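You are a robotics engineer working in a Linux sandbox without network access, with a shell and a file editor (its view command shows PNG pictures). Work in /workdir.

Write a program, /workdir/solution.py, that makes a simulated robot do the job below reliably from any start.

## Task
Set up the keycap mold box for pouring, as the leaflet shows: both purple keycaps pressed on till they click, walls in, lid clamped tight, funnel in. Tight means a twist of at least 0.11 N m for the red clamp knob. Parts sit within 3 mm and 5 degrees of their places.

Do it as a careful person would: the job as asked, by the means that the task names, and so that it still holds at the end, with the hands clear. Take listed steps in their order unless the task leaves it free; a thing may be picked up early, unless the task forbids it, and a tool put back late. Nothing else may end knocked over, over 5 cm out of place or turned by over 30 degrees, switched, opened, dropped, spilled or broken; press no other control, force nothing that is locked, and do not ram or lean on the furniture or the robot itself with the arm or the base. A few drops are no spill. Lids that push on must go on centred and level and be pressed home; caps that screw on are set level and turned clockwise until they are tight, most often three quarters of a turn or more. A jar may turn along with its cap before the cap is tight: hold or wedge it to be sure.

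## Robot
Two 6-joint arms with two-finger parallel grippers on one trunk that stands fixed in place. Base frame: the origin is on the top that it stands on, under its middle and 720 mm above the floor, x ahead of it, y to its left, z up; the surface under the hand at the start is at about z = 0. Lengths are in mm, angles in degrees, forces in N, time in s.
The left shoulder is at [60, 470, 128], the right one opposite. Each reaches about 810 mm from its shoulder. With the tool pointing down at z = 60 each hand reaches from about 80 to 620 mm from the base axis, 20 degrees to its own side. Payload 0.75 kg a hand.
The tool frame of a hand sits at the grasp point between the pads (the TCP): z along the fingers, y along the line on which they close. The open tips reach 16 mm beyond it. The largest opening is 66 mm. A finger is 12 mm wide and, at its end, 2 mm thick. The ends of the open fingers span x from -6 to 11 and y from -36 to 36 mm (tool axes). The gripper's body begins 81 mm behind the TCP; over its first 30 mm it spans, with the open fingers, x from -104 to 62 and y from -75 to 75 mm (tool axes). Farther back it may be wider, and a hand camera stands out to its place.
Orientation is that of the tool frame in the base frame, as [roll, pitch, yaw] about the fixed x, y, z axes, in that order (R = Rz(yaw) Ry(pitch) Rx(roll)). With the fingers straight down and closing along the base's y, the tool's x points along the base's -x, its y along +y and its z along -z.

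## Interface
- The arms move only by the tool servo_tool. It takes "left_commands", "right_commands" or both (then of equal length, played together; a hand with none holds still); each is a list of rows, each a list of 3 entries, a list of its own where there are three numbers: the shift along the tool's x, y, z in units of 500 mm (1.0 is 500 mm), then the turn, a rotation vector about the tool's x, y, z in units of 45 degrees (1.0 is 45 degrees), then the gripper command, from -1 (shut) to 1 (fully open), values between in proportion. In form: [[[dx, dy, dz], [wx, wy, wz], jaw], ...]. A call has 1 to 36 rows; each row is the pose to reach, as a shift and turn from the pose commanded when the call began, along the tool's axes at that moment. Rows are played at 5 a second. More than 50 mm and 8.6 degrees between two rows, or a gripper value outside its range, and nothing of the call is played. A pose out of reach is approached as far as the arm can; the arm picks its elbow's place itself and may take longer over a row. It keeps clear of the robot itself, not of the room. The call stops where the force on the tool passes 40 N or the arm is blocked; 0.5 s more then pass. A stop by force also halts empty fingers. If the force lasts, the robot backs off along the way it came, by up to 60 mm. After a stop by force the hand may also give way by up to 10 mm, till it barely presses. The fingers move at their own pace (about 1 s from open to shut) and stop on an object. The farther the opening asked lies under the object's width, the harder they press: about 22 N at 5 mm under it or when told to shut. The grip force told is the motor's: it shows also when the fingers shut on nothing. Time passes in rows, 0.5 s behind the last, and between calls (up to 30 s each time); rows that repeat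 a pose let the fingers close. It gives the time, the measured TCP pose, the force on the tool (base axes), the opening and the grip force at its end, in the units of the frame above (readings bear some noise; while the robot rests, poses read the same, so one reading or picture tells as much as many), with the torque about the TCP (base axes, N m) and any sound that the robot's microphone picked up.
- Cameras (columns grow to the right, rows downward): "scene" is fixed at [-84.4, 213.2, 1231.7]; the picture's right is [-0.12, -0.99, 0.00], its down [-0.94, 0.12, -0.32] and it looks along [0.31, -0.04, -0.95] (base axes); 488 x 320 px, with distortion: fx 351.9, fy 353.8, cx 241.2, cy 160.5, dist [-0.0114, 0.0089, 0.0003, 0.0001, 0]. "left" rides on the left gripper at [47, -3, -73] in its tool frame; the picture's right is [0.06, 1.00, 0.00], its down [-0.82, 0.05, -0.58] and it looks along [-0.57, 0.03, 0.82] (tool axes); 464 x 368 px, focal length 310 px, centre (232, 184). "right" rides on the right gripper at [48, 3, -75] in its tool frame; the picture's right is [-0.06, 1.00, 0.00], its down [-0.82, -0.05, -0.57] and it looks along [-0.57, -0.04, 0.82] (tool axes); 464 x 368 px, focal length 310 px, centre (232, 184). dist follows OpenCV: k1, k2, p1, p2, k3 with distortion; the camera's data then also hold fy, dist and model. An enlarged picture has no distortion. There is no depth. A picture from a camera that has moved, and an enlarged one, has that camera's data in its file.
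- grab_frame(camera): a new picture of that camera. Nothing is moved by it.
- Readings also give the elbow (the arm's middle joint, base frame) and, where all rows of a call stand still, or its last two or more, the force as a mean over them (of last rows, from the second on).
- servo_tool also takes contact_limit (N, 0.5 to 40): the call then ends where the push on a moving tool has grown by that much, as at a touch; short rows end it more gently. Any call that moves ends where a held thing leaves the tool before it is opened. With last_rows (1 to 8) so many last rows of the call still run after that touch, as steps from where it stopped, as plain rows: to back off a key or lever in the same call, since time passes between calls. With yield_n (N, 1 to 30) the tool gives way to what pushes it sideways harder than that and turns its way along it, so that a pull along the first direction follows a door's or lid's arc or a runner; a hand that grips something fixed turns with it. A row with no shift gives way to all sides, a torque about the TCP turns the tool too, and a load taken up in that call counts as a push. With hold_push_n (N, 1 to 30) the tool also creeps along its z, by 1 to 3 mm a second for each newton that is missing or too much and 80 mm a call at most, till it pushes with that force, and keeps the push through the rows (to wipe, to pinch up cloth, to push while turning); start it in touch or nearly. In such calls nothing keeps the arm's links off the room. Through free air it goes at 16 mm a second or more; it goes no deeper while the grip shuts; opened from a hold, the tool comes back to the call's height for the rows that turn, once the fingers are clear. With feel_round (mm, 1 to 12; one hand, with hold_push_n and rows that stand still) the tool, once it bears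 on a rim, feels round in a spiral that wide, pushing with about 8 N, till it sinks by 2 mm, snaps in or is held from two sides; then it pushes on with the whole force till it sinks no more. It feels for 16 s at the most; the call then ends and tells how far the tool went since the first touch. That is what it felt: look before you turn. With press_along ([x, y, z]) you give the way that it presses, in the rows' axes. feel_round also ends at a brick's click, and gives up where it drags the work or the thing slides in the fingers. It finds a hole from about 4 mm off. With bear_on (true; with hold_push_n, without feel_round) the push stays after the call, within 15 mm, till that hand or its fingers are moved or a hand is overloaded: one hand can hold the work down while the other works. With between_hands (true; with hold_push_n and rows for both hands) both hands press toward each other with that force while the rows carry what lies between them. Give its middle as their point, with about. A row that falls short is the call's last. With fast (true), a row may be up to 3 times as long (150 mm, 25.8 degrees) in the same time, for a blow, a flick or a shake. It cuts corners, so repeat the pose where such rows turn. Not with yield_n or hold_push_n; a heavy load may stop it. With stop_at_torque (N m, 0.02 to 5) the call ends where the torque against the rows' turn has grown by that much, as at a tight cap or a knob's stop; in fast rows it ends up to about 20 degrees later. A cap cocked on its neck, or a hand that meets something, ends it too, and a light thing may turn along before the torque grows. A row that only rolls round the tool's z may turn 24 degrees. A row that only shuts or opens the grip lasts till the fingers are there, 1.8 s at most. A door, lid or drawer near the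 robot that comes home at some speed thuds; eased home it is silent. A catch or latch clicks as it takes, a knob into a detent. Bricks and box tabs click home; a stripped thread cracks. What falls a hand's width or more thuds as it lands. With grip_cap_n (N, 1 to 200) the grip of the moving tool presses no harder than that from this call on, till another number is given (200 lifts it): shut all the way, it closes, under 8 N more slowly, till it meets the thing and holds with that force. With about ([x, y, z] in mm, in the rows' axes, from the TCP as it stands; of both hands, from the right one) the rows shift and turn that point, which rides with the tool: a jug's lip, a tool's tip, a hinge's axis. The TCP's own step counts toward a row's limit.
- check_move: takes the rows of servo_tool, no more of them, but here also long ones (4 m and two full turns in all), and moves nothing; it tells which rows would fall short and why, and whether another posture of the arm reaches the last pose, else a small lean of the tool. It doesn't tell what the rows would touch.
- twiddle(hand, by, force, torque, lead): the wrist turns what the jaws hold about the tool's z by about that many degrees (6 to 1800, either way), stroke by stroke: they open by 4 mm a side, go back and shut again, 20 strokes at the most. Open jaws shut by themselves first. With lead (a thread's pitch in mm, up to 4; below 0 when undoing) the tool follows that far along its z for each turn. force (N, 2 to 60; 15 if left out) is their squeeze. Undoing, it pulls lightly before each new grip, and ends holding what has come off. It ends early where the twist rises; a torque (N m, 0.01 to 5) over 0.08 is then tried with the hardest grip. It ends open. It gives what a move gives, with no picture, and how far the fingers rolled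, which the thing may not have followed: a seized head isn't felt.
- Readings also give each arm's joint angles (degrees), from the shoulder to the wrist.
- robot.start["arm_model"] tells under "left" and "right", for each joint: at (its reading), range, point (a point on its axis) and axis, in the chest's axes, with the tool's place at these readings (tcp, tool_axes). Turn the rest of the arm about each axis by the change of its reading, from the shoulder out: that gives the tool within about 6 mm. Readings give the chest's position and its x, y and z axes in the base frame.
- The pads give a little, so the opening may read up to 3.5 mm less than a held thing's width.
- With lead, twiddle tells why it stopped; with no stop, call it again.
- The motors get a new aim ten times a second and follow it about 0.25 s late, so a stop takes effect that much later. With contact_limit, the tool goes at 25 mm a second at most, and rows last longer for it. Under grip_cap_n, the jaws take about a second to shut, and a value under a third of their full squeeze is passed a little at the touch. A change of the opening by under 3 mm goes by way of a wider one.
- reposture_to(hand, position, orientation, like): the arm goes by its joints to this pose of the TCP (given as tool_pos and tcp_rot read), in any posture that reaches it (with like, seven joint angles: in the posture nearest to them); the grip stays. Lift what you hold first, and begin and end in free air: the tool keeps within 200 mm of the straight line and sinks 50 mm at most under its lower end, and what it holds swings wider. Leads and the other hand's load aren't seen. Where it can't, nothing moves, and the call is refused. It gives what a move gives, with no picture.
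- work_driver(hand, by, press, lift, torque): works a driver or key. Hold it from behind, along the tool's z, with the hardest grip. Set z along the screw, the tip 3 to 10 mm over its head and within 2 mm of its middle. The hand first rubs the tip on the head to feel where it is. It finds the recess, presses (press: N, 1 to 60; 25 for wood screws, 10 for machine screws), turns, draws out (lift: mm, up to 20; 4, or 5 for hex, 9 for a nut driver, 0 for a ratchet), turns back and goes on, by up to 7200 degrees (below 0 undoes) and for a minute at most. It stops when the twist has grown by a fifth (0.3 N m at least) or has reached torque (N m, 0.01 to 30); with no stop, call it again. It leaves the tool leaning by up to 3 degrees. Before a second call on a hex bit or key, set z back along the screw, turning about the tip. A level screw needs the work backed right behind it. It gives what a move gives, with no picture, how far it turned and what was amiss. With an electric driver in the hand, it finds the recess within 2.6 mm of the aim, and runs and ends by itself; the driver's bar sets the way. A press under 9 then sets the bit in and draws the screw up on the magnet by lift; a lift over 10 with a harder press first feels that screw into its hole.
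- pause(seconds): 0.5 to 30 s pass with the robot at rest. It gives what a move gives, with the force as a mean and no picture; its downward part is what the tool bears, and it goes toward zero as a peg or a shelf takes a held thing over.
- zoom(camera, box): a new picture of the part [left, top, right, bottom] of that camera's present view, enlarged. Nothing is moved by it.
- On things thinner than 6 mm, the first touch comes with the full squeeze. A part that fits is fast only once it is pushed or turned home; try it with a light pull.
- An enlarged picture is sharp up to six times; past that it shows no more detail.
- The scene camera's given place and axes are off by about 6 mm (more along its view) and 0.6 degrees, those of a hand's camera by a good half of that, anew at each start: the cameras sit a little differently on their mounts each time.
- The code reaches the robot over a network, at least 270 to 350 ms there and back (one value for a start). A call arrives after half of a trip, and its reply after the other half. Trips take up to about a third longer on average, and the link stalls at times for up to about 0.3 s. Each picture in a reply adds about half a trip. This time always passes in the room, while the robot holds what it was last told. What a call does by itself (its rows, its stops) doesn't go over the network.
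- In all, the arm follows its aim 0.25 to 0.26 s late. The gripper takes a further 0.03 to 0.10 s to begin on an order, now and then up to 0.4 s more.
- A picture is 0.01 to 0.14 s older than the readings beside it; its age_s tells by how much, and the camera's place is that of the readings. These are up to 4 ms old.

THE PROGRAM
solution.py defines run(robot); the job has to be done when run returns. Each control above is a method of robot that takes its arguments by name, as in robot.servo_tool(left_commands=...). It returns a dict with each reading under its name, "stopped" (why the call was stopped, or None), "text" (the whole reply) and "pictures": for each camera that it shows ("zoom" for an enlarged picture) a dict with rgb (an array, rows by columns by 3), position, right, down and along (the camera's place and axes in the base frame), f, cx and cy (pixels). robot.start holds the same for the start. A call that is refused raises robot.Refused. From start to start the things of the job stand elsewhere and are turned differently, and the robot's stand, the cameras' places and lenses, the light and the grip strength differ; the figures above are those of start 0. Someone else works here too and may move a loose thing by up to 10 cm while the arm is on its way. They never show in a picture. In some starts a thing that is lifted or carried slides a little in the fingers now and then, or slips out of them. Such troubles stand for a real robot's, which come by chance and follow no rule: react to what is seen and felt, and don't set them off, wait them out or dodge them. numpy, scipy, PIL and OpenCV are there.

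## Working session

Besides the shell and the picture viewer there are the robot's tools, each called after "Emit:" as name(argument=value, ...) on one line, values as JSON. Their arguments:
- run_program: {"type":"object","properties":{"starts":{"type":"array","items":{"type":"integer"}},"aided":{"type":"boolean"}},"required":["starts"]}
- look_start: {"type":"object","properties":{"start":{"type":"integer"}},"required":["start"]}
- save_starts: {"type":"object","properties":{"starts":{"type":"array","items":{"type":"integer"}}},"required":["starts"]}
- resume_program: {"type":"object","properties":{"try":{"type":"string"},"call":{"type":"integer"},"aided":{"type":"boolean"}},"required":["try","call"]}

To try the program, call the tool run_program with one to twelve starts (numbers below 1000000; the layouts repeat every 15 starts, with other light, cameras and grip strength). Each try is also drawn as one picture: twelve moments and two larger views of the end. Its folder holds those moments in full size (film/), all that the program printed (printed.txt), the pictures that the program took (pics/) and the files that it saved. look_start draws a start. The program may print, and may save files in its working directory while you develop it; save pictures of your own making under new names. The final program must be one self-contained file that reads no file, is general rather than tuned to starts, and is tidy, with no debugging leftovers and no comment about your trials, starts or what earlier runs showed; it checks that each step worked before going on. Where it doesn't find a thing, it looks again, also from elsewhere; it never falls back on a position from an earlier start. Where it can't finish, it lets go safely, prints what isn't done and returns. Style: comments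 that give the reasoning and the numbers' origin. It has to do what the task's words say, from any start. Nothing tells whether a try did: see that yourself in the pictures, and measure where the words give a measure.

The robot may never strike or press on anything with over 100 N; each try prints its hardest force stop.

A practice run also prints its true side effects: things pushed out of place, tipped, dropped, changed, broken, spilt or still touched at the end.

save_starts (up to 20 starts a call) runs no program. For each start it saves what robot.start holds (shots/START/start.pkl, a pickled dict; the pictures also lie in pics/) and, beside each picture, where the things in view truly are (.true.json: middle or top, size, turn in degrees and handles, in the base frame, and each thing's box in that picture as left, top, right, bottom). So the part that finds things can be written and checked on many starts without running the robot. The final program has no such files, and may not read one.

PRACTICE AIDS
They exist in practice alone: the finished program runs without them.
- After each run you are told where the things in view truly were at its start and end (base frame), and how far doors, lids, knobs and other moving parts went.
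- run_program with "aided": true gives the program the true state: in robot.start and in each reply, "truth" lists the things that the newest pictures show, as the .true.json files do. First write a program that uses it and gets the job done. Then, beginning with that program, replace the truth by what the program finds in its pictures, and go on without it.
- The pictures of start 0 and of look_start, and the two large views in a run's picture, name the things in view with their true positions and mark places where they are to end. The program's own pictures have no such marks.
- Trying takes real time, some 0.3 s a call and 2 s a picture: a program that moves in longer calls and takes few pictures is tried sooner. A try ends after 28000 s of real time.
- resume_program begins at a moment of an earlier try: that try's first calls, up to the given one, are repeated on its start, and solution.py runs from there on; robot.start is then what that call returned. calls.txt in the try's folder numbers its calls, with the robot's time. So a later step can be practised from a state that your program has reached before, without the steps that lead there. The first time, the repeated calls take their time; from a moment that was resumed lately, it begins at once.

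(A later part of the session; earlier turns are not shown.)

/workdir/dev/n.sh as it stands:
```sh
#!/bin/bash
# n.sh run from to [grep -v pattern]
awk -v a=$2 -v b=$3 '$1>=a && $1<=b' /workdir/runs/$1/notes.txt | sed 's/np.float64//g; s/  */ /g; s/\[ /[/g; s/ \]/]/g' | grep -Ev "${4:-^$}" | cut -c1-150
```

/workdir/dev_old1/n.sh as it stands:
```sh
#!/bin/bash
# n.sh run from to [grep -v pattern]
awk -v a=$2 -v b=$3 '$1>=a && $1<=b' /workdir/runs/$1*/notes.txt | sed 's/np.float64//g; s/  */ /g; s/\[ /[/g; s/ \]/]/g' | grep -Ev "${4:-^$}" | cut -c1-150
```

View /workdir/runs/020_start1/film.png

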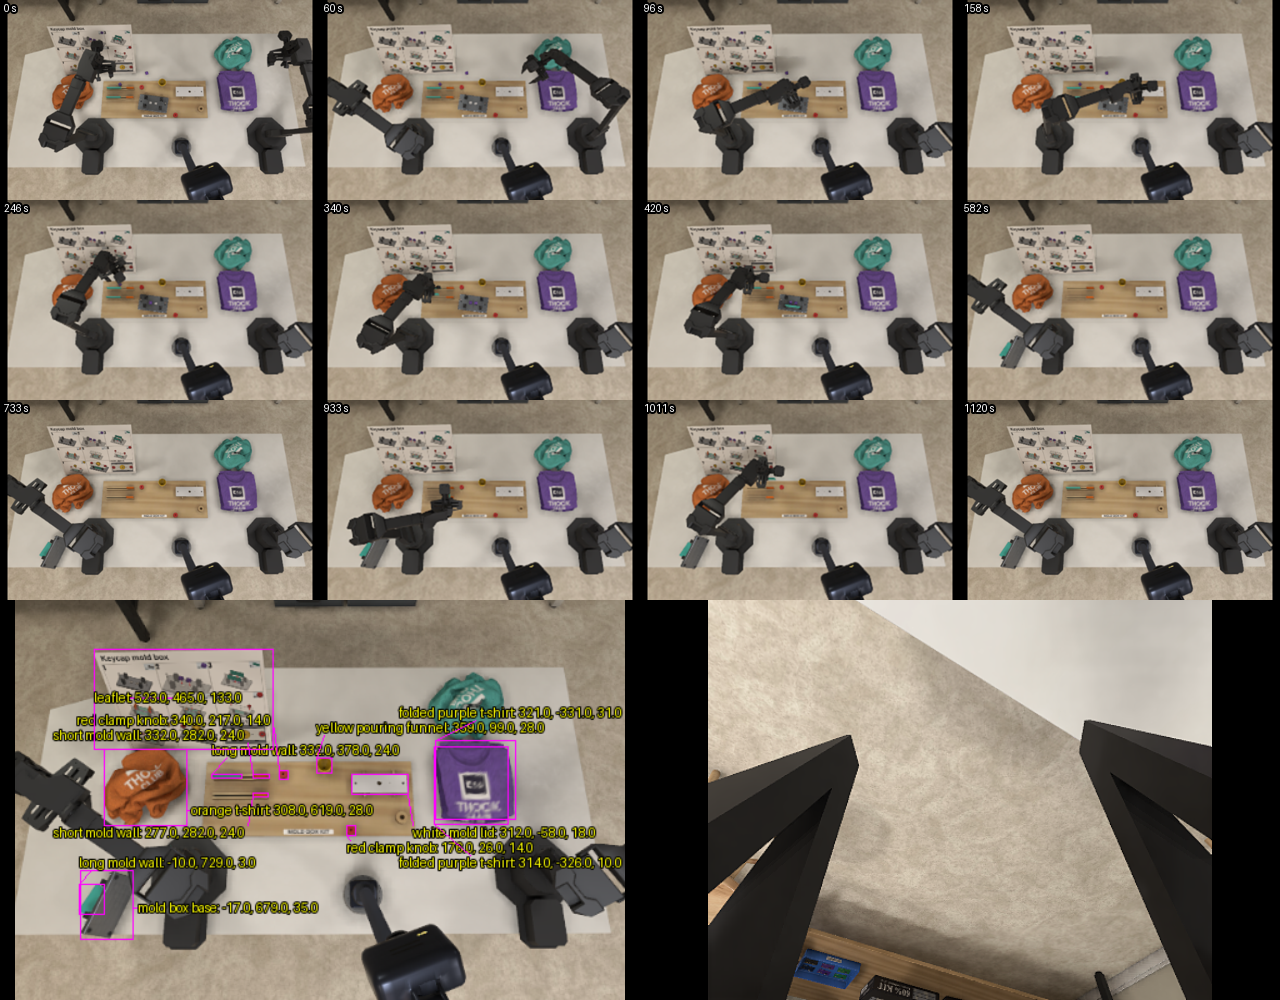

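```bash
cd /workdir && dev/n.sh 020_start1 122 222 "free|level|leaning|v[0-9]{3} (held|located)" | cut -c1-135
```

```text
122 grip 4.0 33.6 [-0.28 -1.01 0.15 -0.3 0.16 -0.17]
125 in hand 0.69 232 [0.34 -0.03 0.09 -0.04 -0.23 0.02] opening 4.0
125 slid? 0.85 232 [0.04 -0.02 2.63 -0.03 -0.17 0.03]
125 TRUE rel [227.4 -1.36 78.] yaw -172.0 tilt 1 base [243.0, 150.0, 40.0] 82.0 0 est rel [227.76 -0.83 81.56]
128 in hand 0.91 232 [0.03 -0.02 0.19 -0. 0.23 0.07] opening 4.0
128 TRUE rel [0.34 26.3 100.] yaw 0.0 tilt 0 base [243.0, 150.0, 40.0] 82.0 0 est rel [0.4 26.58 100.52]
134 in hand 0.9 232 [0.01 -0.02 0.14 0. 0.17 0.05] opening 4.0
134 TRUE rel [0.62 24.32 68.] yaw 0.0 tilt 1 base [243.0, 150.0, 40.0] 82.0 0 est rel [0.87 24.41 68.01]
134 lined up [0.97 36.75]
140 in hand 0.91 232 [-0.06 -0.02 0.18 0.01 0.17 0.04] opening 4.0
140 TRUE rel [-0.65 26.16 68.] yaw 0.0 tilt 1 base [243.0, 150.0, 40.0] 82.0 0 est rel [-0.45 25.72 67.74]
140 lined up [1.98 36.46]
146 in hand 0.91 232 [-0.07 -0.01 0.21 0.01 0.16 0.05] opening 4.0
146 TRUE rel [-1.36 24.04 67.] yaw 0.0 tilt 1 base [243.0, 150.0, 40.0] 82.0 0 est rel [-0.5 24.76 66.5]
146 lined up [1.07 35.58]
147 down 31.0 0.0 False [0.68 29.03] [1.3, -1.3, 4.2]
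148 down 29.0 0.0 False [0.17 26.74] [1.2, -0.9, 3.0]
149 down 27.0 0.0 False [0.67 25.44] [1.4, -0.9, 2.9]
150 down 25.0 0.0 False [0.67 23.05] [0.6, -0.5, 4.7]
151 down 23.0 0.0 False [0.91 20.76] [-0.1, -0.4, 5.3]
152 down 20.0 0.0 False [0.24 18.48] [0.5, -1.2, 3.7]
153 down 15.0 0.0 False [0.2 12.61] [0.5, -1.3, 4.8]
154 down 10.0 0.0 False [0.48 7.83] [0.9, -1.2, 3.3]
155 down 5.0 0.0 False [0.67 2.85] [0.2, -0.6, 5.1]
156 down 0.0 0.0 False [0.85 -0.33] [0.3, -2.0, 12.3]
157 down -5.0 0.0 True [1.24 -0.5] [-0.3, 2.6, 22.6]
157 TRUE rel [-1.22 23.05 31.] yaw 0.0 tilt 0 base [243.0, 150.0, 40.0] 82.0 0 est rel [-0.56 23.27 30.5]
163 in place 0.73 248 [-0.09 -0.06 0.32 0.16 -0.16 -0.15]
163 v049 after
163 ===== long wall
165 v050 long wall [(0.46)]
166 v051 long wall [(0.64)]
170 v052 close 0.88
170 pick long wall left 0.6 score 0.88 lean 5.49 tilt 5.49 height -0.78 [-0.08 -0.96 3.14 4.84 2.67 0.41]
170 TRUE [332.0, 374.0, 24.0] -90.0 0 est-true [-4.27 3.75 2.96]
176 at [-0.37 0.87 0.3 0.06 0.07 -0.02]
177 grip 3.9 33.4 [-0.27 0.77 0.29 0.06 -0.03 -0.13]
180 in hand 0.84 232 [0.06 -0.05 0.4 -0.09 0.3 0.03] opening 3.9
180 slid? 0.88 270 [-5.41 -0.08 4.14 0.03 5.07 0.28]
180 TRUE rel [235.91 -54.7 77.] yaw -171.0 tilt 1 base [243.0, 149.0, 40.0] 82.0 0 est rel [237.15 -53.05 82.4]
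182 in hand 0.68 231 [0.8 -0.08 0.05 -0.12 -0.35 0.01] opening 3.6
182 slid? 0.87 231 [-6.48 -0.05 6.07 -0.07 1.06 -0.]
182 TRUE rel [-3.87 -22.76 99.] yaw -181.0 tilt 6 base [243.0, 149.0, 40.0] 82.0 0 est rel [-8.5 -21.77 98.35]
188 in hand 0.84 233 [0.03 0.02 -0.06 0.04 0.08 -0.01] opening 3.6
188 slid? 0.88 252 [1.63 0.01 -0.58 0.05 -6.67 0.08]
188 TRUE rel [3.34 -23.77 67.] yaw -181.0 tilt 7 base [243.0, 149.0, 40.0] 82.0 0 est rel [-0.6 -22.91 68.26]
188 lined up [1.52 36.15]
194 in hand 0.84 231 [0.02 0.03 -0.05 0.06 -0.04 0.02] opening 3.6
194 slid? 0.88 252 [1.62 0.02 -0.6 0.06 -6.69 0.09]
194 TRUE rel [2.49 -24.9 68.] yaw -180.0 tilt 7 base [243.0, 150.0, 40.0] 82.0 0 est rel [-0.27 -23.83 68.07]
194 lined up [0.62 36.5]
195 down 31.0 0.0 False [1.42 30.85] [1.3, -2.9, 4.1]
196 down 29.0 0.0 False [1.8 29.47] [0.6, -2.7, 5.1]
197 down 27.0 0.0 False [1.85 28.08] [1.5, -2.5, 4.6]
198 down 25.0 0.0 False [2. 25.99] [1.4, -2.5, 4.6]
199 down 23.0 0.0 False [2.15 24.1] [1.8, -1.8, 4.1]
200 down 20.0 0.0 False [2.4 22.32] [1.2, -1.6, 7.0]
201 down 15.0 0.0 True [2.76 20.27] [-0.7, 0.4, 13.4]
201 TRUE rel [0.37 -24.18 52.] yaw -180.0 tilt 7 base [243.0, 150.0, 40.0] 82.0 0 est rel [-2.55 -24.24 51.27]
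202 down 15.0 2.5 False [2.93 18.22] [0.7, -1.7, 6.6]
202 TRUE rel [0.37 -24.18 50.] yaw -180.0 tilt 7 base [243.0, 150.0, 40.0] 82.0 0 est rel [-2.66 -24.08 49.22]
203 down 10.0 0.0 True [3.03 17.44] [0.6, -1.2, 17.3]
203 TRUE rel [0.37 -24.18 49.] yaw -180.0 tilt 7 base [243.0, 150.0, 40.0] 82.0 0 est rel [-2.65 -24.53 48.44]
204 down 10.0 2.5 True [3.63 14.53] [-0.8, -0.4, 11.7]
204 TRUE rel [0.37 -24.18 46.] yaw -180.0 tilt 5 base [243.0, 150.0, 40.0] 82.0 0 est rel [-3.3 -24.39 45.53]
207 in hand 0.82 231 [1.48 -0.05 0.6 -0.09 0.18 0.16] opening 4.1
207 slid? 0.88 228 [0.88 -0.05 2.3 -0.07 -9.11 0.2]
207 TRUE rel [0.09 -22.2 50.] yaw -180.0 tilt 5 base [245.0, 153.0, 92.0] 82.0 8 est rel [1.38 -23.55 101.55]
215 mold sought 0.35 [88.25 130.61 3.07 -1.87 -5.12 6.52]
221 TROUBLE the mold is not to be seen
```

```bash
cd /workdir && dev/n.sh 020_start5 346 490 "free|level|leaning|v[0-9]{3} (held|located)| down .*False" | cut -c1-135
```

```text
346 grip 55.1 32.6 [-0.28 0.11 0.22 0.04 -0.1 -0.04]
349 in hand 0.96 345 [-0.86 0.11 0. -0.41 -0.19 -0.03] opening 55.1
349 TRUE rel [208.64 204.02 77.] yaw 8.0 tilt 1 base [142.0, 171.0, 37.0] -98.0 6 est rel [-209.3 -206.2 54.45]
351 in hand 0.82 345 [-0.83 0.09 -0.02 -0.38 -0.08 -0.06] opening 55.1
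351 slid? 0.82 345 [-0.9 0.08 0.04 -0.56 -0.11 -0.03]
351 TRUE rel [-2.64 83.44 122.] yaw 0.0 tilt 7 base [142.0, 171.0, 37.0] -98.0 6 est rel [2.29 -92.8 112.18]
356 lined up [1.23 21.71]
361 lined up [0.86 21.43]
366 STOP stopped in row 3 (left hand): the held thing left the tool; the commanded pose is now the measured one
366 TROUBLE the left arm was stopped on its way (stopped in row 3 (left hand): the held thing left the tool; the commanded pose is now 
372 in place 1.0 476 [0.34 0.59 -1.18 -0.21 -0.27 -0.19]
372 v097 after
372 ===== knob
374 v098 knob [(0.84), (0.77)]
378 v099 close 0.94
378 pick knob left 0.4 score 0.94 lean 0.01 tilt 0.01 height -0.16 [-0.2 -0.05 -0.07 -0.01 0.02 -3.]
378 TRUE [248.0, 262.0, 14.0] -68.0 0 est-true [4.32 0.77 -0.46]
384 at [0.71 -0.23 0.29 0.09 0.02 -0.12]
385 grip 24.4 33.3 [0.92 -0.25 0.5 0.18 -0.02 -0.22]
388 in hand 0.9 201 [-0.71 0.05 0.39 0.04 -0.04 -0.] opening 24.4
388 TRUE rel [-103.88 92.44 71.] yaw 30.0 tilt 1 base [142.0, 171.0, 37.0] -98.0 6 est rel [103.22 -96.73 60.12]
390 in hand 0.88 201 [-0.71 0.05 0.34 0.03 -0.14 -0.] opening 24.4
390 TRUE rel [-67.18 -3.38 97.] yaw 47.0 tilt 6 base [142.0, 171.0, 37.0] -98.0 6 est rel [67.33 -4.3 94.95]
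396 in hand 0.86 202 [-0.74 0.03 0.37 0.03 -0.16 -0.] opening 24.4
396 TRUE rel [-68.89 -5.64 77.] yaw 47.0 tilt 6 base [142.0, 171.0, 37.0] -98.0 6 est rel [68.83 -0.82 75.78]
396 lined up [1.07 15.27]
402 in hand 0.87 202 [-0.73 0.03 0.37 0.03 -0.15 -0.] opening 24.4
402 TRUE rel [-67.76 -6.49 77.] yaw 47.0 tilt 7 base [142.0, 171.0, 37.0] -98.0 6 est rel [68.08 -0.11 76.55]
402 lined up [0.15 15.73]
406 down 0.85 0.0 True [1.36 4.01] [-1.9, 6.4, 21.6]
406 TRUE rel [-68.17 -3.52 66.] yaw 50.0 tilt 6 base [142.0, 171.0, 37.0] -98.0 6 est rel [67.43 -1.2 64.71]
412 in place 0.95 251 [-0.27 -1.95 7.23 0.72 -0.05 -0.]
412 v108 after
412 ===== knob
414 v109 knob [(0.82)]
418 v110 close 0.91
418 pick knob left 0.5 score 0.91 lean 8.77 tilt 8.77 height -2.33 [1.94 -0.44 -6.37 -0.12 8.78 -0.64]
418 TRUE [396.0, 162.0, 9.0] 47.0 12 est-true [3.88 0.24 -1.18]
424 at [0.81 0.19 1.78 -0.21 0.19 0.02]
425 grip 24.6 32.6 [2.03 1.07 2.02 0.02 0.01 0.49]
428 in hand 0.89 227 [-0.77 0.08 0.38 0.22 0.57 -0.] opening 24.6
428 TRUE rel [-27.29 251.65 63.] yaw 145.0 tilt 11 base [142.0, 171.0, 37.0] -98.0 6 est rel [25.21 -252.06 15.8]
430 in hand 0.84 227 [-0.65 0.11 0.19 0.09 0.29 -0.] opening 24.6
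430 slid? 0.87 221 [-0.67 0.1 0.55 0.12 1.56 -0.06]
430 TRUE rel [69.43 -5.39 98.] yaw 171.0 tilt 9 base [142.0, 171.0, 37.0] -98.0 6 est rel [-69.94 -6.94 97.18]
436 in hand 0.89 231 [-0.68 0.07 0.24 0.07 0.29 -0.] opening 24.6
436 TRUE rel [66.87 -8.78 76.] yaw 170.0 tilt 10 base [142.0, 171.0, 37.0] -98.0 6 est rel [-67.86 -0.35 76.6]
436 lined up [0.68 13.54]
439 down 5.85 0.0 True [1.37 8.98] [-3.1, 3.0, 13.6]
439 TRUE rel [68.85 -8.5 72.] yaw 170.0 tilt 10 base [142.0, 171.0, 37.0] -98.0 6 est rel [-69.03 1.36 69.66]
440 down 5.85 2.5 True [1.64 8.87] [-0.9, 0.8, 12.5]
440 TRUE rel [68.85 -8.5 72.] yaw 170.0 tilt 10 base [142.0, 171.0, 37.0] -98.0 6 est rel [-69.46 1.22 69.55]
446 in place 0.1 257 [0.07 0.01 2.4 0.01 0.14 -0.]
446 v117 after
448 in place 0.05 239 [-0.02 0.03 2.99 0.02 -0.11 -0.]
448 v119 after
450 in place 0.01 264 [-0.04 -0.02 4.2 -0.01 -0.05 -0.]
450 v121 after
450 TROUBLE the knob doesn't get into its place
452 in place 0.09 237 [0.23 0.09 2.94 -0.03 0.04 0.]
452 v123 after
454 in place 0.04 265 [0.03 0.09 4.65 -0.1 0.08 -0.]
454 v125 after
467 v126 where lost
469 v127 knob [(0.76)]
470 v128 knob [(0.68)]
474 v129 close 0.73
474 v130 knob [(0.7)]
475 v131 knob [(0.71)]
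475 pick knob left 0.8 score 0.84 lean 95.79 tilt 95.79 height -1.62 [11.8 9.55 -9.38 -45.49 61.64 3.62]
475 TRUE [133.0, -7.0, 12.0] -59.0 90 est-true [3.05 2.64 -0.36]
475 TROUBLE the knob doesn't lie as it seemed
481 v132 knob [(0.58)]
482 v133 knob [(0.64)]
486 v134 knob []
486 TROUBLE the knob isn't where it was
```

```bash
cd /workdir && python3 dev/sheet.py 020_start5 114,115,117,119,126,127,128,129,131,132,133,134 c4; cat dev/sheet.py | head -30
```

```text
import sys,cv2,glob,numpy as np
run=glob.glob('/workdir/runs/'+sys.argv[1])[0]; cols=3; ims=[]
for a in sys.argv[2:]:
    if a.startswith('c'): cols=int(a[1:]); continue
    lo,hi=(a.split('-')+[a])[:2]
    for k in range(int(lo),int(hi)+1):
        im=cv2.imread(f'{run}/v{k:03d}.jpg')
        if im is not None: ims.append(im)
w=min(696,1500//cols); h=w*368//464; ims=[cv2.resize(i,(w,h),interpolation=cv2.INTER_AREA) for i in ims]
while len(ims)%cols: ims.append(ims[0]*0)
cv2.imwrite('/workdir/pics/sheet.png',np.vstack([np.hstack(ims[i:i+cols]) for i in range(0,len(ims),cols)]))Traceback (most recent call last):
  File "/workdir/dev/sheet.py", line 6, in <module>
    for k in range(int(lo),int(hi)+1):
                   ~~~^^^^
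ValueError: invalid literal for int() with base 10: '114,115,117,119,126,127,128,129,131,132,133,134'
```

View /workdir/pics/sheet.png

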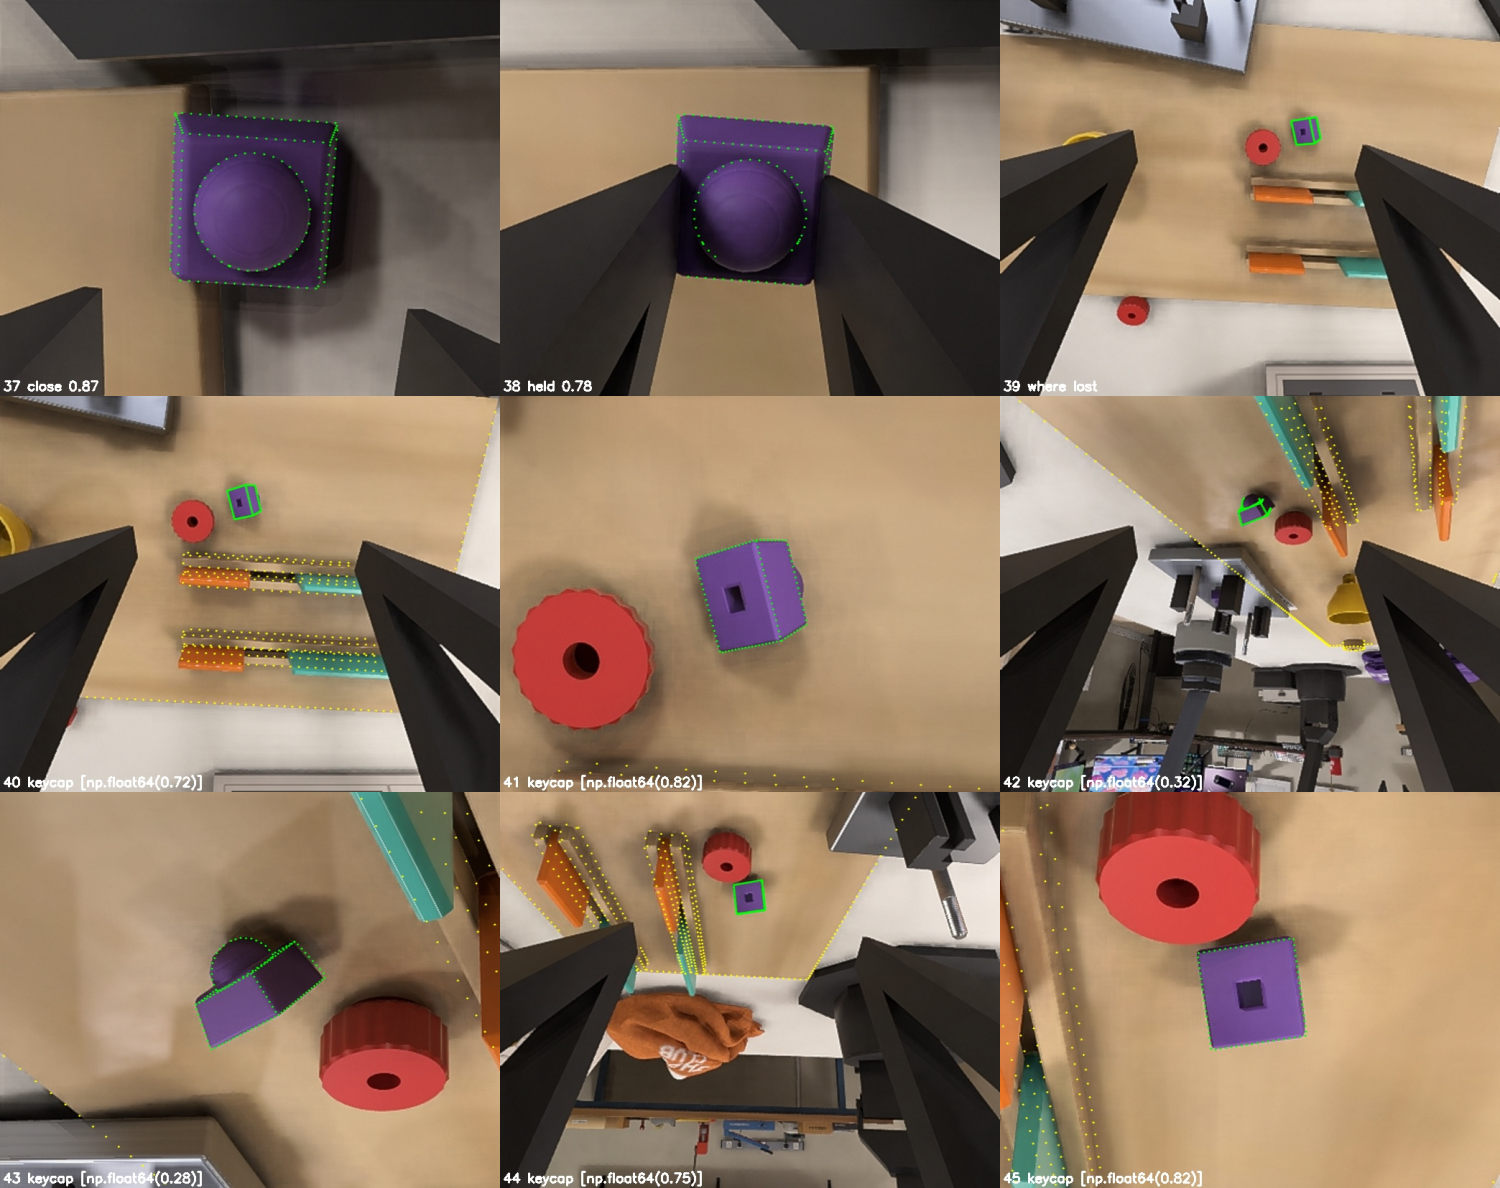

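```bash
cd /workdir && python3 dev/sheet.py 020_start5 114 115 117 126 127 128 129 130 131 132 133 134 c4
```

```text
(no output)
```

View /workdir/pics/sheet.png

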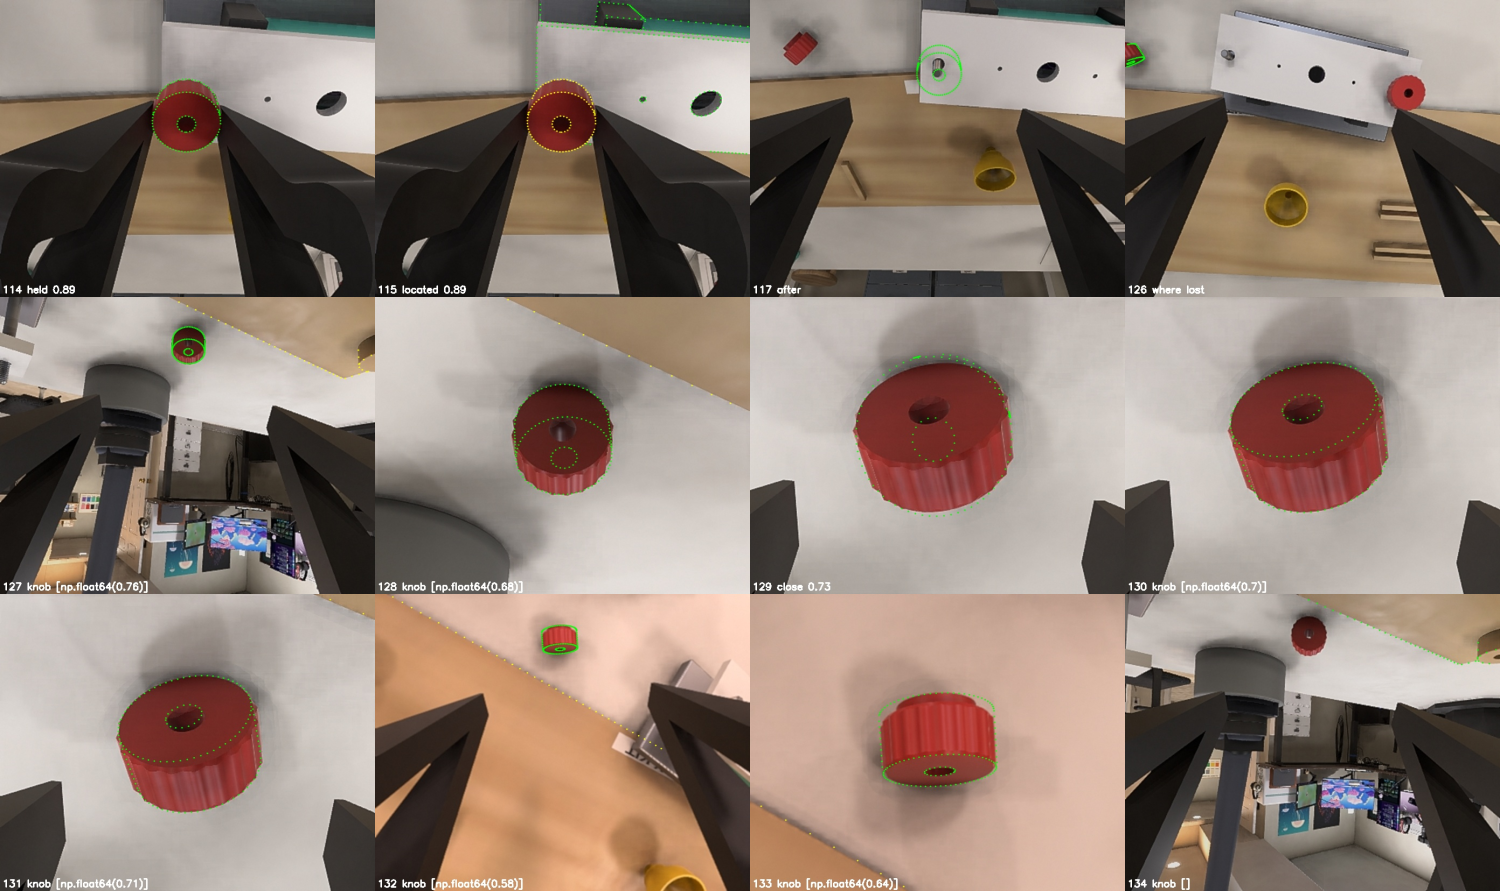

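```bash
cd /workdir && dev/n.sh 020_start0 274 440 "free|level|leaning|v[0-9]{3} (held|located)| down .*False|TRUE rel.*XX" | cut -c1-125 | awk 'NR<=46'; echo ...;  dev/n.sh 020_start0 542 783 "free|level|leaning|v[0-9]{3} (held|located)| down .*False|stroke|gripped 2[45]|TRUE rel" | cut -c1-125
```

```text
274 grip 4.2 22.2 [0.03 0.89 0.01 0.06 -0.1 0.27]
277 in hand 0.91 213 [-0.5 -0.07 -0.31 0.04 0.14 -0.31] opening 4.2
277 TRUE rel [196.51 -189.05 77.] yaw -193.0 tilt 1 base [189.0, 38.0, 40.0] 103.0 0 est rel [193.96 -189.98 78.8]
279 in hand 0.75 212 [-0.62 -0.01 -0.14 -0.12 0.03 -0.23] opening 4.2
279 slid? 0.75 214 [-0.54 0.02 0.56 -0.17 2.78 -0.29]
279 TRUE rel [-43.17 -0.3 103.] yaw -269.0 tilt 1 base [189.0, 38.0, 40.0] 103.0 0 est rel [-43.64 -0.04 100.79]
285 in hand 0.78 212 [-0.66 -0.03 -0.11 -0.06 0.03 -0.24] opening 4.2
285 slid? 0.78 228 [-16.36 0.06 -7.43 -0.1 -54.39 -0.35]
285 TRUE rel [-42.2 -0.52 67.] yaw -270.0 tilt 0 base [189.0, 38.0, 40.0] 103.0 0 est rel [-42.6 0.29 66.45]
285 lined up [1.62 35.29]
291 in hand 0.74 212 [-0.67 -0.02 -0.11 -0.09 0. -0.22] opening 4.2
291 slid? 0.83 207 [3.79 -0.02 -1.92 -0.12 24.93 -0.38]
291 TRUE rel [-43.17 -0.3 68.] yaw -269.0 tilt 0 base [189.0, 38.0, 40.0] 103.0 0 est rel [-43.4 3. 67.81]
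291 lined up [6. 38.22]
297 in hand 0.82 207 [0.09 0.02 0.07 0.01 -0.08 0.07] opening 4.2
297 slid? 0.95 193 [-3.56 0.04 3.85 -0.05 -13.87 0.1]
297 TRUE rel [-42.87 -3.44 66.] yaw -270.0 tilt 25 base [189.0, 38.0, 40.0] 103.0 0 est rel [-43.36 1.25 63.85]
297 lined up [5.75 33.33]
303 down 20.0 0.0 True [7.16 22.63] [0.4, -1.2, 8.4]
303 TRUE rel [-43.62 -2.24 55.] yaw -270.0 tilt 25 base [189.0, 38.0, 40.0] 103.0 0 est rel [-44.75 2.16 53.09]
304 TRUE rel [-43.62 -2.24 55.] yaw -270.0 tilt 26 base [189.0, 38.0, 40.0] 103.0 0 est rel [-44.89 2.14 52.75]
305 down 15.0 0.0 True [7.32 22.22] [0.3, 0.9, 12.9]
305 TRUE rel [-43.62 -2.24 55.] yaw -270.0 tilt 26 base [189.0, 38.0, 40.0] 103.0 0 est rel [-44.97 2.16 52.65]
306 down 15.0 2.5 True [7.25 21.65] [-4.3, 7.0, 10.5]
306 TRUE rel [-44.6 -2.02 54.] yaw -270.0 tilt 27 base [189.0, 38.0, 40.0] 103.0 0 est rel [-45.43 1.97 52.07]
309 in hand 0.88 192 [-0.66 0.01 -0.18 -0.04 0.06 0.01] opening 4.2
309 TRUE rel [-44. 5.03 103.] yaw -90.0 tilt 12 base [189.0, 38.0, 40.0] 103.0 0 est rel [-45. -0.62 100.66]
315 in hand 0.88 192 [-0.78 0.01 -0.06 -0.04 -0.04 0.09] opening 4.2
315 TRUE rel [-43.02 4.8 69.] yaw -89.0 tilt 13 base [189.0, 38.0, 40.0] 103.0 0 est rel [-43.35 0.32 66.43]
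315 lined up [0.75 35.35]
321 down 20.0 0.0 True [1.71 23.09] [1.1, -5.8, 13.4]
321 TRUE rel [-44.67 2.1 57.] yaw -89.0 tilt 13 base [189.0, 38.0, 40.0] 103.0 0 est rel [-44.51 -1.52 54.09]
322 down 20.0 2.5 True [2.22 22.4] [0.1, -1.9, 9.6]
322 TRUE rel [-44.67 2.1 56.] yaw -89.0 tilt 13 base [189.0, 38.0, 40.0] 103.0 0 est rel [-44.72 -1.93 53.4]
325 in hand 0.78 192 [-0.62 0.01 -0.13 -0.06 0.15 -0.16] opening 4.2
325 slid? 0.82 201 [-1.52 -0. -2.75 -0.02 -12.88 -0.18]
325 TRUE rel [-43.41 -0.51 103.] yaw -271.0 tilt 12 base [189.0, 38.0, 40.0] 104.0 0 est rel [-43.56 2.22 99.78]
331 in hand 0.8 192 [-0.7 0.01 -0.1 -0.01 0.21 -0.09] opening 4.2
331 slid? 0.82 214 [-1.67 0.01 -1.51 -0.04 -10.02 -0.08]
331 TRUE rel [-42.69 -1.72 69.] yaw -271.0 tilt 13 base [189.0, 38.0, 40.0] 104.0 0 est rel [-42.61 1.84 66.85]
331 lined up [1.56 35.56]
337 in hand 0.8 192 [-0.7 0.02 -0.09 -0.02 0.26 -0.06] opening 4.2
337 slid? 0.82 196 [-1.75 -0.02 -2.46 0.02 -13.1 -0.09]
337 TRUE rel [-42.44 -0.75 69.] yaw -271.0 tilt 13 base [189.0, 38.0, 40.0] 104.0 0 est rel [-41.89 2.84 66.74]
337 lined up [2.42 35.64]
343 in hand 0.52 193 [0.05 0.01 -0.11 -0.06 -0.14 0.13] opening 4.2
...
542 in place 0.91 255 [-0.91 1.04 4.5 -0.75 0.63 -0.]
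542 v135 after
542 ===== knob
544 v136 knob [(0.85)]
545 v137 knob [(0.82)]
549 v138 close 0.82
549 pick knob left 0.3 score 0.82 lean 15.16 tilt 15.16 height 0.09 [-0.05 3.53 -0.11 -14.57 -4.04 5.44]
549 TRUE [150.0, 224.0, 10.0] 136.0 27 est-true [-1.85 0.59 3.37]
555 at [-0.75 0.76 -0.29 0.22 0.34 -0.15]
556 grip 25.3 21.7 [-0.65 0.36 -0.09 0.22 0.34 -0.36]
559 in hand 0.41 233 [0.49 -0.05 0.12 -0.12 -0.01 -0.] opening 25.3
559 slid? 0.64 222 [-3.9 0.05 6.59 -0.3 20.88 0.39]
560 STOP stopped in row 1 (left hand): the held thing left the tool; the commanded pose is now the measured one
560 TROUBLE the left arm was stopped on its way (stopped in row 1 (left hand): the held thing left the tool; the commanded po
574 v140 where lost
576 v141 knob [(0.78)]
580 v142 close 0.94
580 pick knob left 4.3 score 0.94 lean 23.99 tilt 0.01 height -0.02 [-0.25 0.64 -0. -0.01 0. -2.77]
580 TRUE [22.0, 371.0, 7.0] -17.0 180 est-true [-2.21 -0.94 -0.31]
586 at [-3.43 -5.17 10.98 0.25 0.3 -0.47]
587 grip 0.0 14.3 [-5.11 -5.67 11.28 0.13 0.25 -0.42]
587 TROUBLE the fingers didn't close on the knob as they should
592 v143 knob [(0.85)]
596 v144 close 0.96
596 pick knob left 12.0 score 0.96 lean 24.0 tilt 0.0 height -0.05 [0.97 -0.14 -0.02 -0.03 0.01 7.22]
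596 TRUE [17.0, 373.0, 7.0] -19.0 180 est-true [-1.77 -0.61 -0.35]
602 at [-1.44 -7.31 15.08 0.22 -0.38 0.47]
603 grip 0.0 13.5 [-0.94 -8.41 14.86 -0.09 -0.36 0.43]
603 TROUBLE the fingers didn't close on the knob as they should
608 v145 knob [(0.84)]
612 v146 close 0.85
612 pick knob left 17.9 score 0.85 lean 24.0 tilt 0.0 height -0.01 [-0.46 1.07 0.02 -0.03 0.02 -4.2]
612 TRUE [17.0, 373.0, 7.0] -19.0 180 est-true [-1.71 -0.3 -0.31]
618 at [-6.28 -8.3 20.26 0.37 0.04 -0.68]
619 grip 0.0 14.7 [-6.49 -8.61 20.06 0.43 0.33 -0.85]
619 TROUBLE the fingers didn't close on the knob as they should
624 v147 knob [(0.83)]
628 v148 close 0.89
628 pick knob left 25.5 score 0.89 lean 36.04 tilt 0.04 height -0.02 [-1.51 0.26 -0.01 0. 0.01 -4.48]
628 TRUE [17.0, 373.0, 7.0] -19.0 180 est-true [-2.48 -1.21 -0.32]
634 at [0.45 -0. 0.08 0.27 -0.06 -0.15]
635 grip 23.9 22.4 [0.34 -0.11 0.18 0.23 -0.13 0.09]
638 in hand 0.72 211 [0.77 0.03 0.46 -0.01 -0.11 -0.04] opening 23.9
638 slid? 0.96 212 [-1.73 0.06 4.31 0.02 -1.7 0.04]
639 TROUBLE the left arm didn't get where it was sent
643 in hand 0.87 210 [-0.05 -0.02 0.03 -0.02 0.27 -0.05] opening 23.9
649 in hand 0.83 211 [-0.03 -0.01 0. -0.02 0.3 -0.05] opening 23.9
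649 slid? 0.92 205 [3.55 0.03 1.34 -0.04 19.07 -0.12]
649 lined up [5.26 15.27]
655 in hand 0.87 174 [-0.08 0. -0.26 -0.01 -0.15 -0.01] opening 23.9
655 lined up [2.01 16.38]
661 in hand 0.86 174 [-0.09 0.01 -0.25 -0.01 -0.15 -0.01] opening 23.9
661 lined up [0.31 16.42]
664 down 5.85 0.0 True [1.35 9.34] [4.0, -8.6, 12.3]
667 down -4.39 0.0 True [2.9 -0.27] [5.0, -6.4, 11.4]
673 in place 1.0 165 [-0.93 0.96 -2.86 -0.91 -0.86 -0.]
673 v159 after
675 in place 0.9 256 [-0.98 1.04 4.42 -0.64 0.59 -0.]
675 v161 after
675 knob 0 left -160 160 4.42 [0, 0]
710 in place 0.92 254 [-0.74 0.95 2.46 -0.8 0.59 -0.]
710 v163 after
710 knob 0 left -160 160 2.46 [(959.1516038528475), 0]
724 gripped 23.7 [1.23 1.38 0.91 0.31 -0.03 0.36]
736 gripped 23.9 [-0.14 0.6 -0.2 0.11 -0.03 -0.04]
744 in place 0.92 255 [-0.57 1.06 -4.35 -0.89 -0.53 0.]
744 v165 after
744 knob 1 right -160 160 -4.35 [(1849.4440171119165), 0]
752 gripped 15.9 [1.07 0.6 -0.45 0.12 -0.25 -0.26]
752 TROUBLE the fingers didn't close on the knob as they should
757 in place 0.9 254 [-0.56 1.09 -4.19 -0.88 -0.8 0.]
757 v167 after
757 knob 1 right -160 160 -4.19 [(1849.4440171119165), 0]
765 gripped 15.9 [0.08 -0.42 -0.15 -0.15 -0.12 0.06]
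765 TROUBLE the fingers didn't close on the knob as they should
770 in place 0.88 254 [-0.61 0.97 -4.43 -0.82 -0.86 0.]
770 v169 after
770 knob 1 right -160 160 -4.43 [(1849.4440171119165), 0]
778 gripped 15.9 [-0.09 -0.35 0.58 -0.32 0.17 -0.07]
778 TROUBLE the fingers didn't close on the knob as they should
```

```bash
cd /workdir && dev/n.sh 020_start14 79 100 "XX" | cut -c1-135; dev/n.sh 020_start5 356 367 "XX" | cut -c1-135; dev/n.sh 020_start1 108 122 "XX" | cut -c1-135;  dev/n.sh 020_start1 163 171 "XX" | cut -c1-135; python3 dev/sheet.py 020_start14 26-31 c3
```

```text
79 located 0.82 1366 [0.81 -0.12 -0. -0.02 -0.15 -0.02] free 0.82 
79 v024 located 0.82
79 in place 0.91 364 [-0.24 0.03 -0.44 -0.3 -0.38 -0.09]
79 v025 after
79 ===== keycap
81 v026 keycap [(0.7)]
82 v027 keycap [(0.83)]
82 free 0.91 310 [0.03 -0.36 -0.74 -4.03 -0.95 0.33] tilt 32.68 z 4.02
82 level 0.0 0.48 [-1.55 2.69 -4.55 28.66 -0.57 -0.59] z 0.21
82 level 7.0 0.65 [-0.32 1.14 2.41 28.72 -0.29 0.69] z 7.17
82 leaning 0.89 [0.08 -0.01 1.01 -3.19 -1.42 0.31] tilt 31.85
86 free 0.88 361 [0.71 -0.47 -1.27 1.42 2.87 -1.71] tilt 30.5 z 4.51
86 level 0.0 0.28 [2.44 -1.4 -5.88 31.85 -0.06 -3.7] z -0.1
86 level 7.0 0.47 [-0.93 3.45 1.32 31.75 2.36 4.71] z 7.09
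86 leaning 0.87 [0.45 -0.18 -0.63 1.8 3.28 -1.7] tilt 30.15
86 v028 close 0.87
86 pick keycap left 6.3 score 0.87 lean 30.15 tilt 30.15 height -0.87 [1.73 -0.8 -0.46 1.8 3.28 -1.7]
86 TRUE [201.0, 504.0, 12.0] 19.0 29 est-true [-10.04 -0.09 -0.48]
92 at [0.24 -0.46 -0.59 -0.05 0.01 0.13]
93 grip 15.9 27.1 [0.23 -0.16 -0.5 0.04 0.04 0.11]
96 in hand 0.7 269 [0.41 -0.01 -0.04 -0.15 -0.02 2.06] opening 15.9
96 slid? 0.75 267 [0.44 -0.04 -0.12 -0.21 -0.11 2.26]
96 v029 held 0.70
96 TRUE rel [-306. -31. 67.] yaw 108.0 tilt 25 base [230.0, 198.0, 40.0] -90.0 0 est rel [307.1 31.07 67.8]
96 tight travel -1.61
97 STOP stopped in row 9 (left hand): the held thing left the tool; the commanded pose is now the measured one
97 TROUBLE the left arm was stopped on its way (stopped in row 9 (left hand): the held thing left the tool; the commanded pose is now t
356 lined up [1.23 21.71]
361 lined up [0.86 21.43]
362 down 16.0 0.0 False [1.35 15.39] [0.0, -1.0, 3.3]
363 down 14.0 0.0 False [1.06 13.77] [-0.2, 0.2, 3.9]
364 down 12.0 0.0 False [0.69 11.99] [0.3, -0.2, 3.4]
365 down 10.0 0.0 False [0.85 9.85] [-0.2, -0.8, 3.5]
366 STOP stopped in row 3 (left hand): the held thing left the tool; the commanded pose is now the measured one
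366 TROUBLE the left arm was stopped on its way (stopped in row 3 (left hand): the held thing left the tool; the commanded pose is now 
108 located 0.84 1162 [-0.25 -0.52 -0.91 -0.37 0.58 -0.] free 0.85 
108 v034 located 0.84
108 in place 0.8 364 [-0.21 -0.05 -0.99 -0.24 -0.6 0.16]
108 v035 after
108 ===== long wall
110 v036 long wall [(0.6), (0.69)]
111 v037 long wall [(0.52), (0.67)]
111 free 0.63 298 [0.03 0.46 -0.06 1.13 -0.13 0.24] tilt 3.7 z 3.55
111 level 7.0 0.57 [-1.64 2.62 3.24 4.28 1.91 0.74] z 6.85
111 leaning 0.62 [-0.45 6.07 5.59 14.76 -0.83 1.43] tilt 10.84
115 free 0.88 250 [-0.6 -0.73 -2.69 -0.26 1.34 -0.61] tilt 1.42 z 4.16
115 level 7.0 0.81 [0.22 -0.79 0.35 0.04 -0.06 -0.61] z 7.2
115 leaning 0.87 [-0.78 -3.04 0.29 -3.26 1.65 -0.66] tilt 3.67
115 v038 close 0.81
115 pick long wall left 0.8 score 0.81 lean 0.06 tilt 0.06 height 0.16 [0.13 -0.82 0.34 0.04 -0.06 -0.61]
115 TRUE [277.0, 374.0, 24.0] -90.0 0 est-true [-3.15 1.64 0.2]
121 at [-0.29 -0.42 -0.15 -0.2 0.15 -0.07]
122 grip 4.0 33.6 [-0.28 -1.01 0.15 -0.3 0.16 -0.17]
163 located 0.84 1618 [0.34 -0.53 0.12 -0.2 0.01 0.] free 0.84 
163 v048 located 0.84
163 in place 0.73 248 [-0.09 -0.06 0.32 0.16 -0.16 -0.15]
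163 v049 after
163 ===== long wall
165 v050 long wall [(0.46)]
166 v051 long wall [(0.64)]
166 free 0.83 285 [-0.02 0.2 0.27 0.3 -0.01 0.02] tilt 1.16 z 4.43
166 level 7.0 0.72 [-0.61 1.67 2.76 0.14 0.88 0.14] z 6.92
166 leaning 0.83 [-0.17 1.87 2.99 0.63 -0.2 0.07] tilt 1.43
170 free 0.87 234 [-1.74 1.37 1.72 3.74 2.57 0.26] tilt 4.41 z 8.87
170 level 7.0 0.74 [-1. -1.91 -0.08 -0.58 1.35 -0.03] z 7.07
170 leaning 0.88 [-1.83 2.27 2.89 4.84 2.67 0.41] tilt 5.49
170 v052 close 0.88
170 pick long wall left 0.6 score 0.88 lean 5.49 tilt 5.49 height -0.78 [-0.08 -0.96 3.14 4.84 2.67 0.41]
170 TRUE [332.0, 374.0, 24.0] -90.0 0 est-true [-4.27 3.75 2.96]
```

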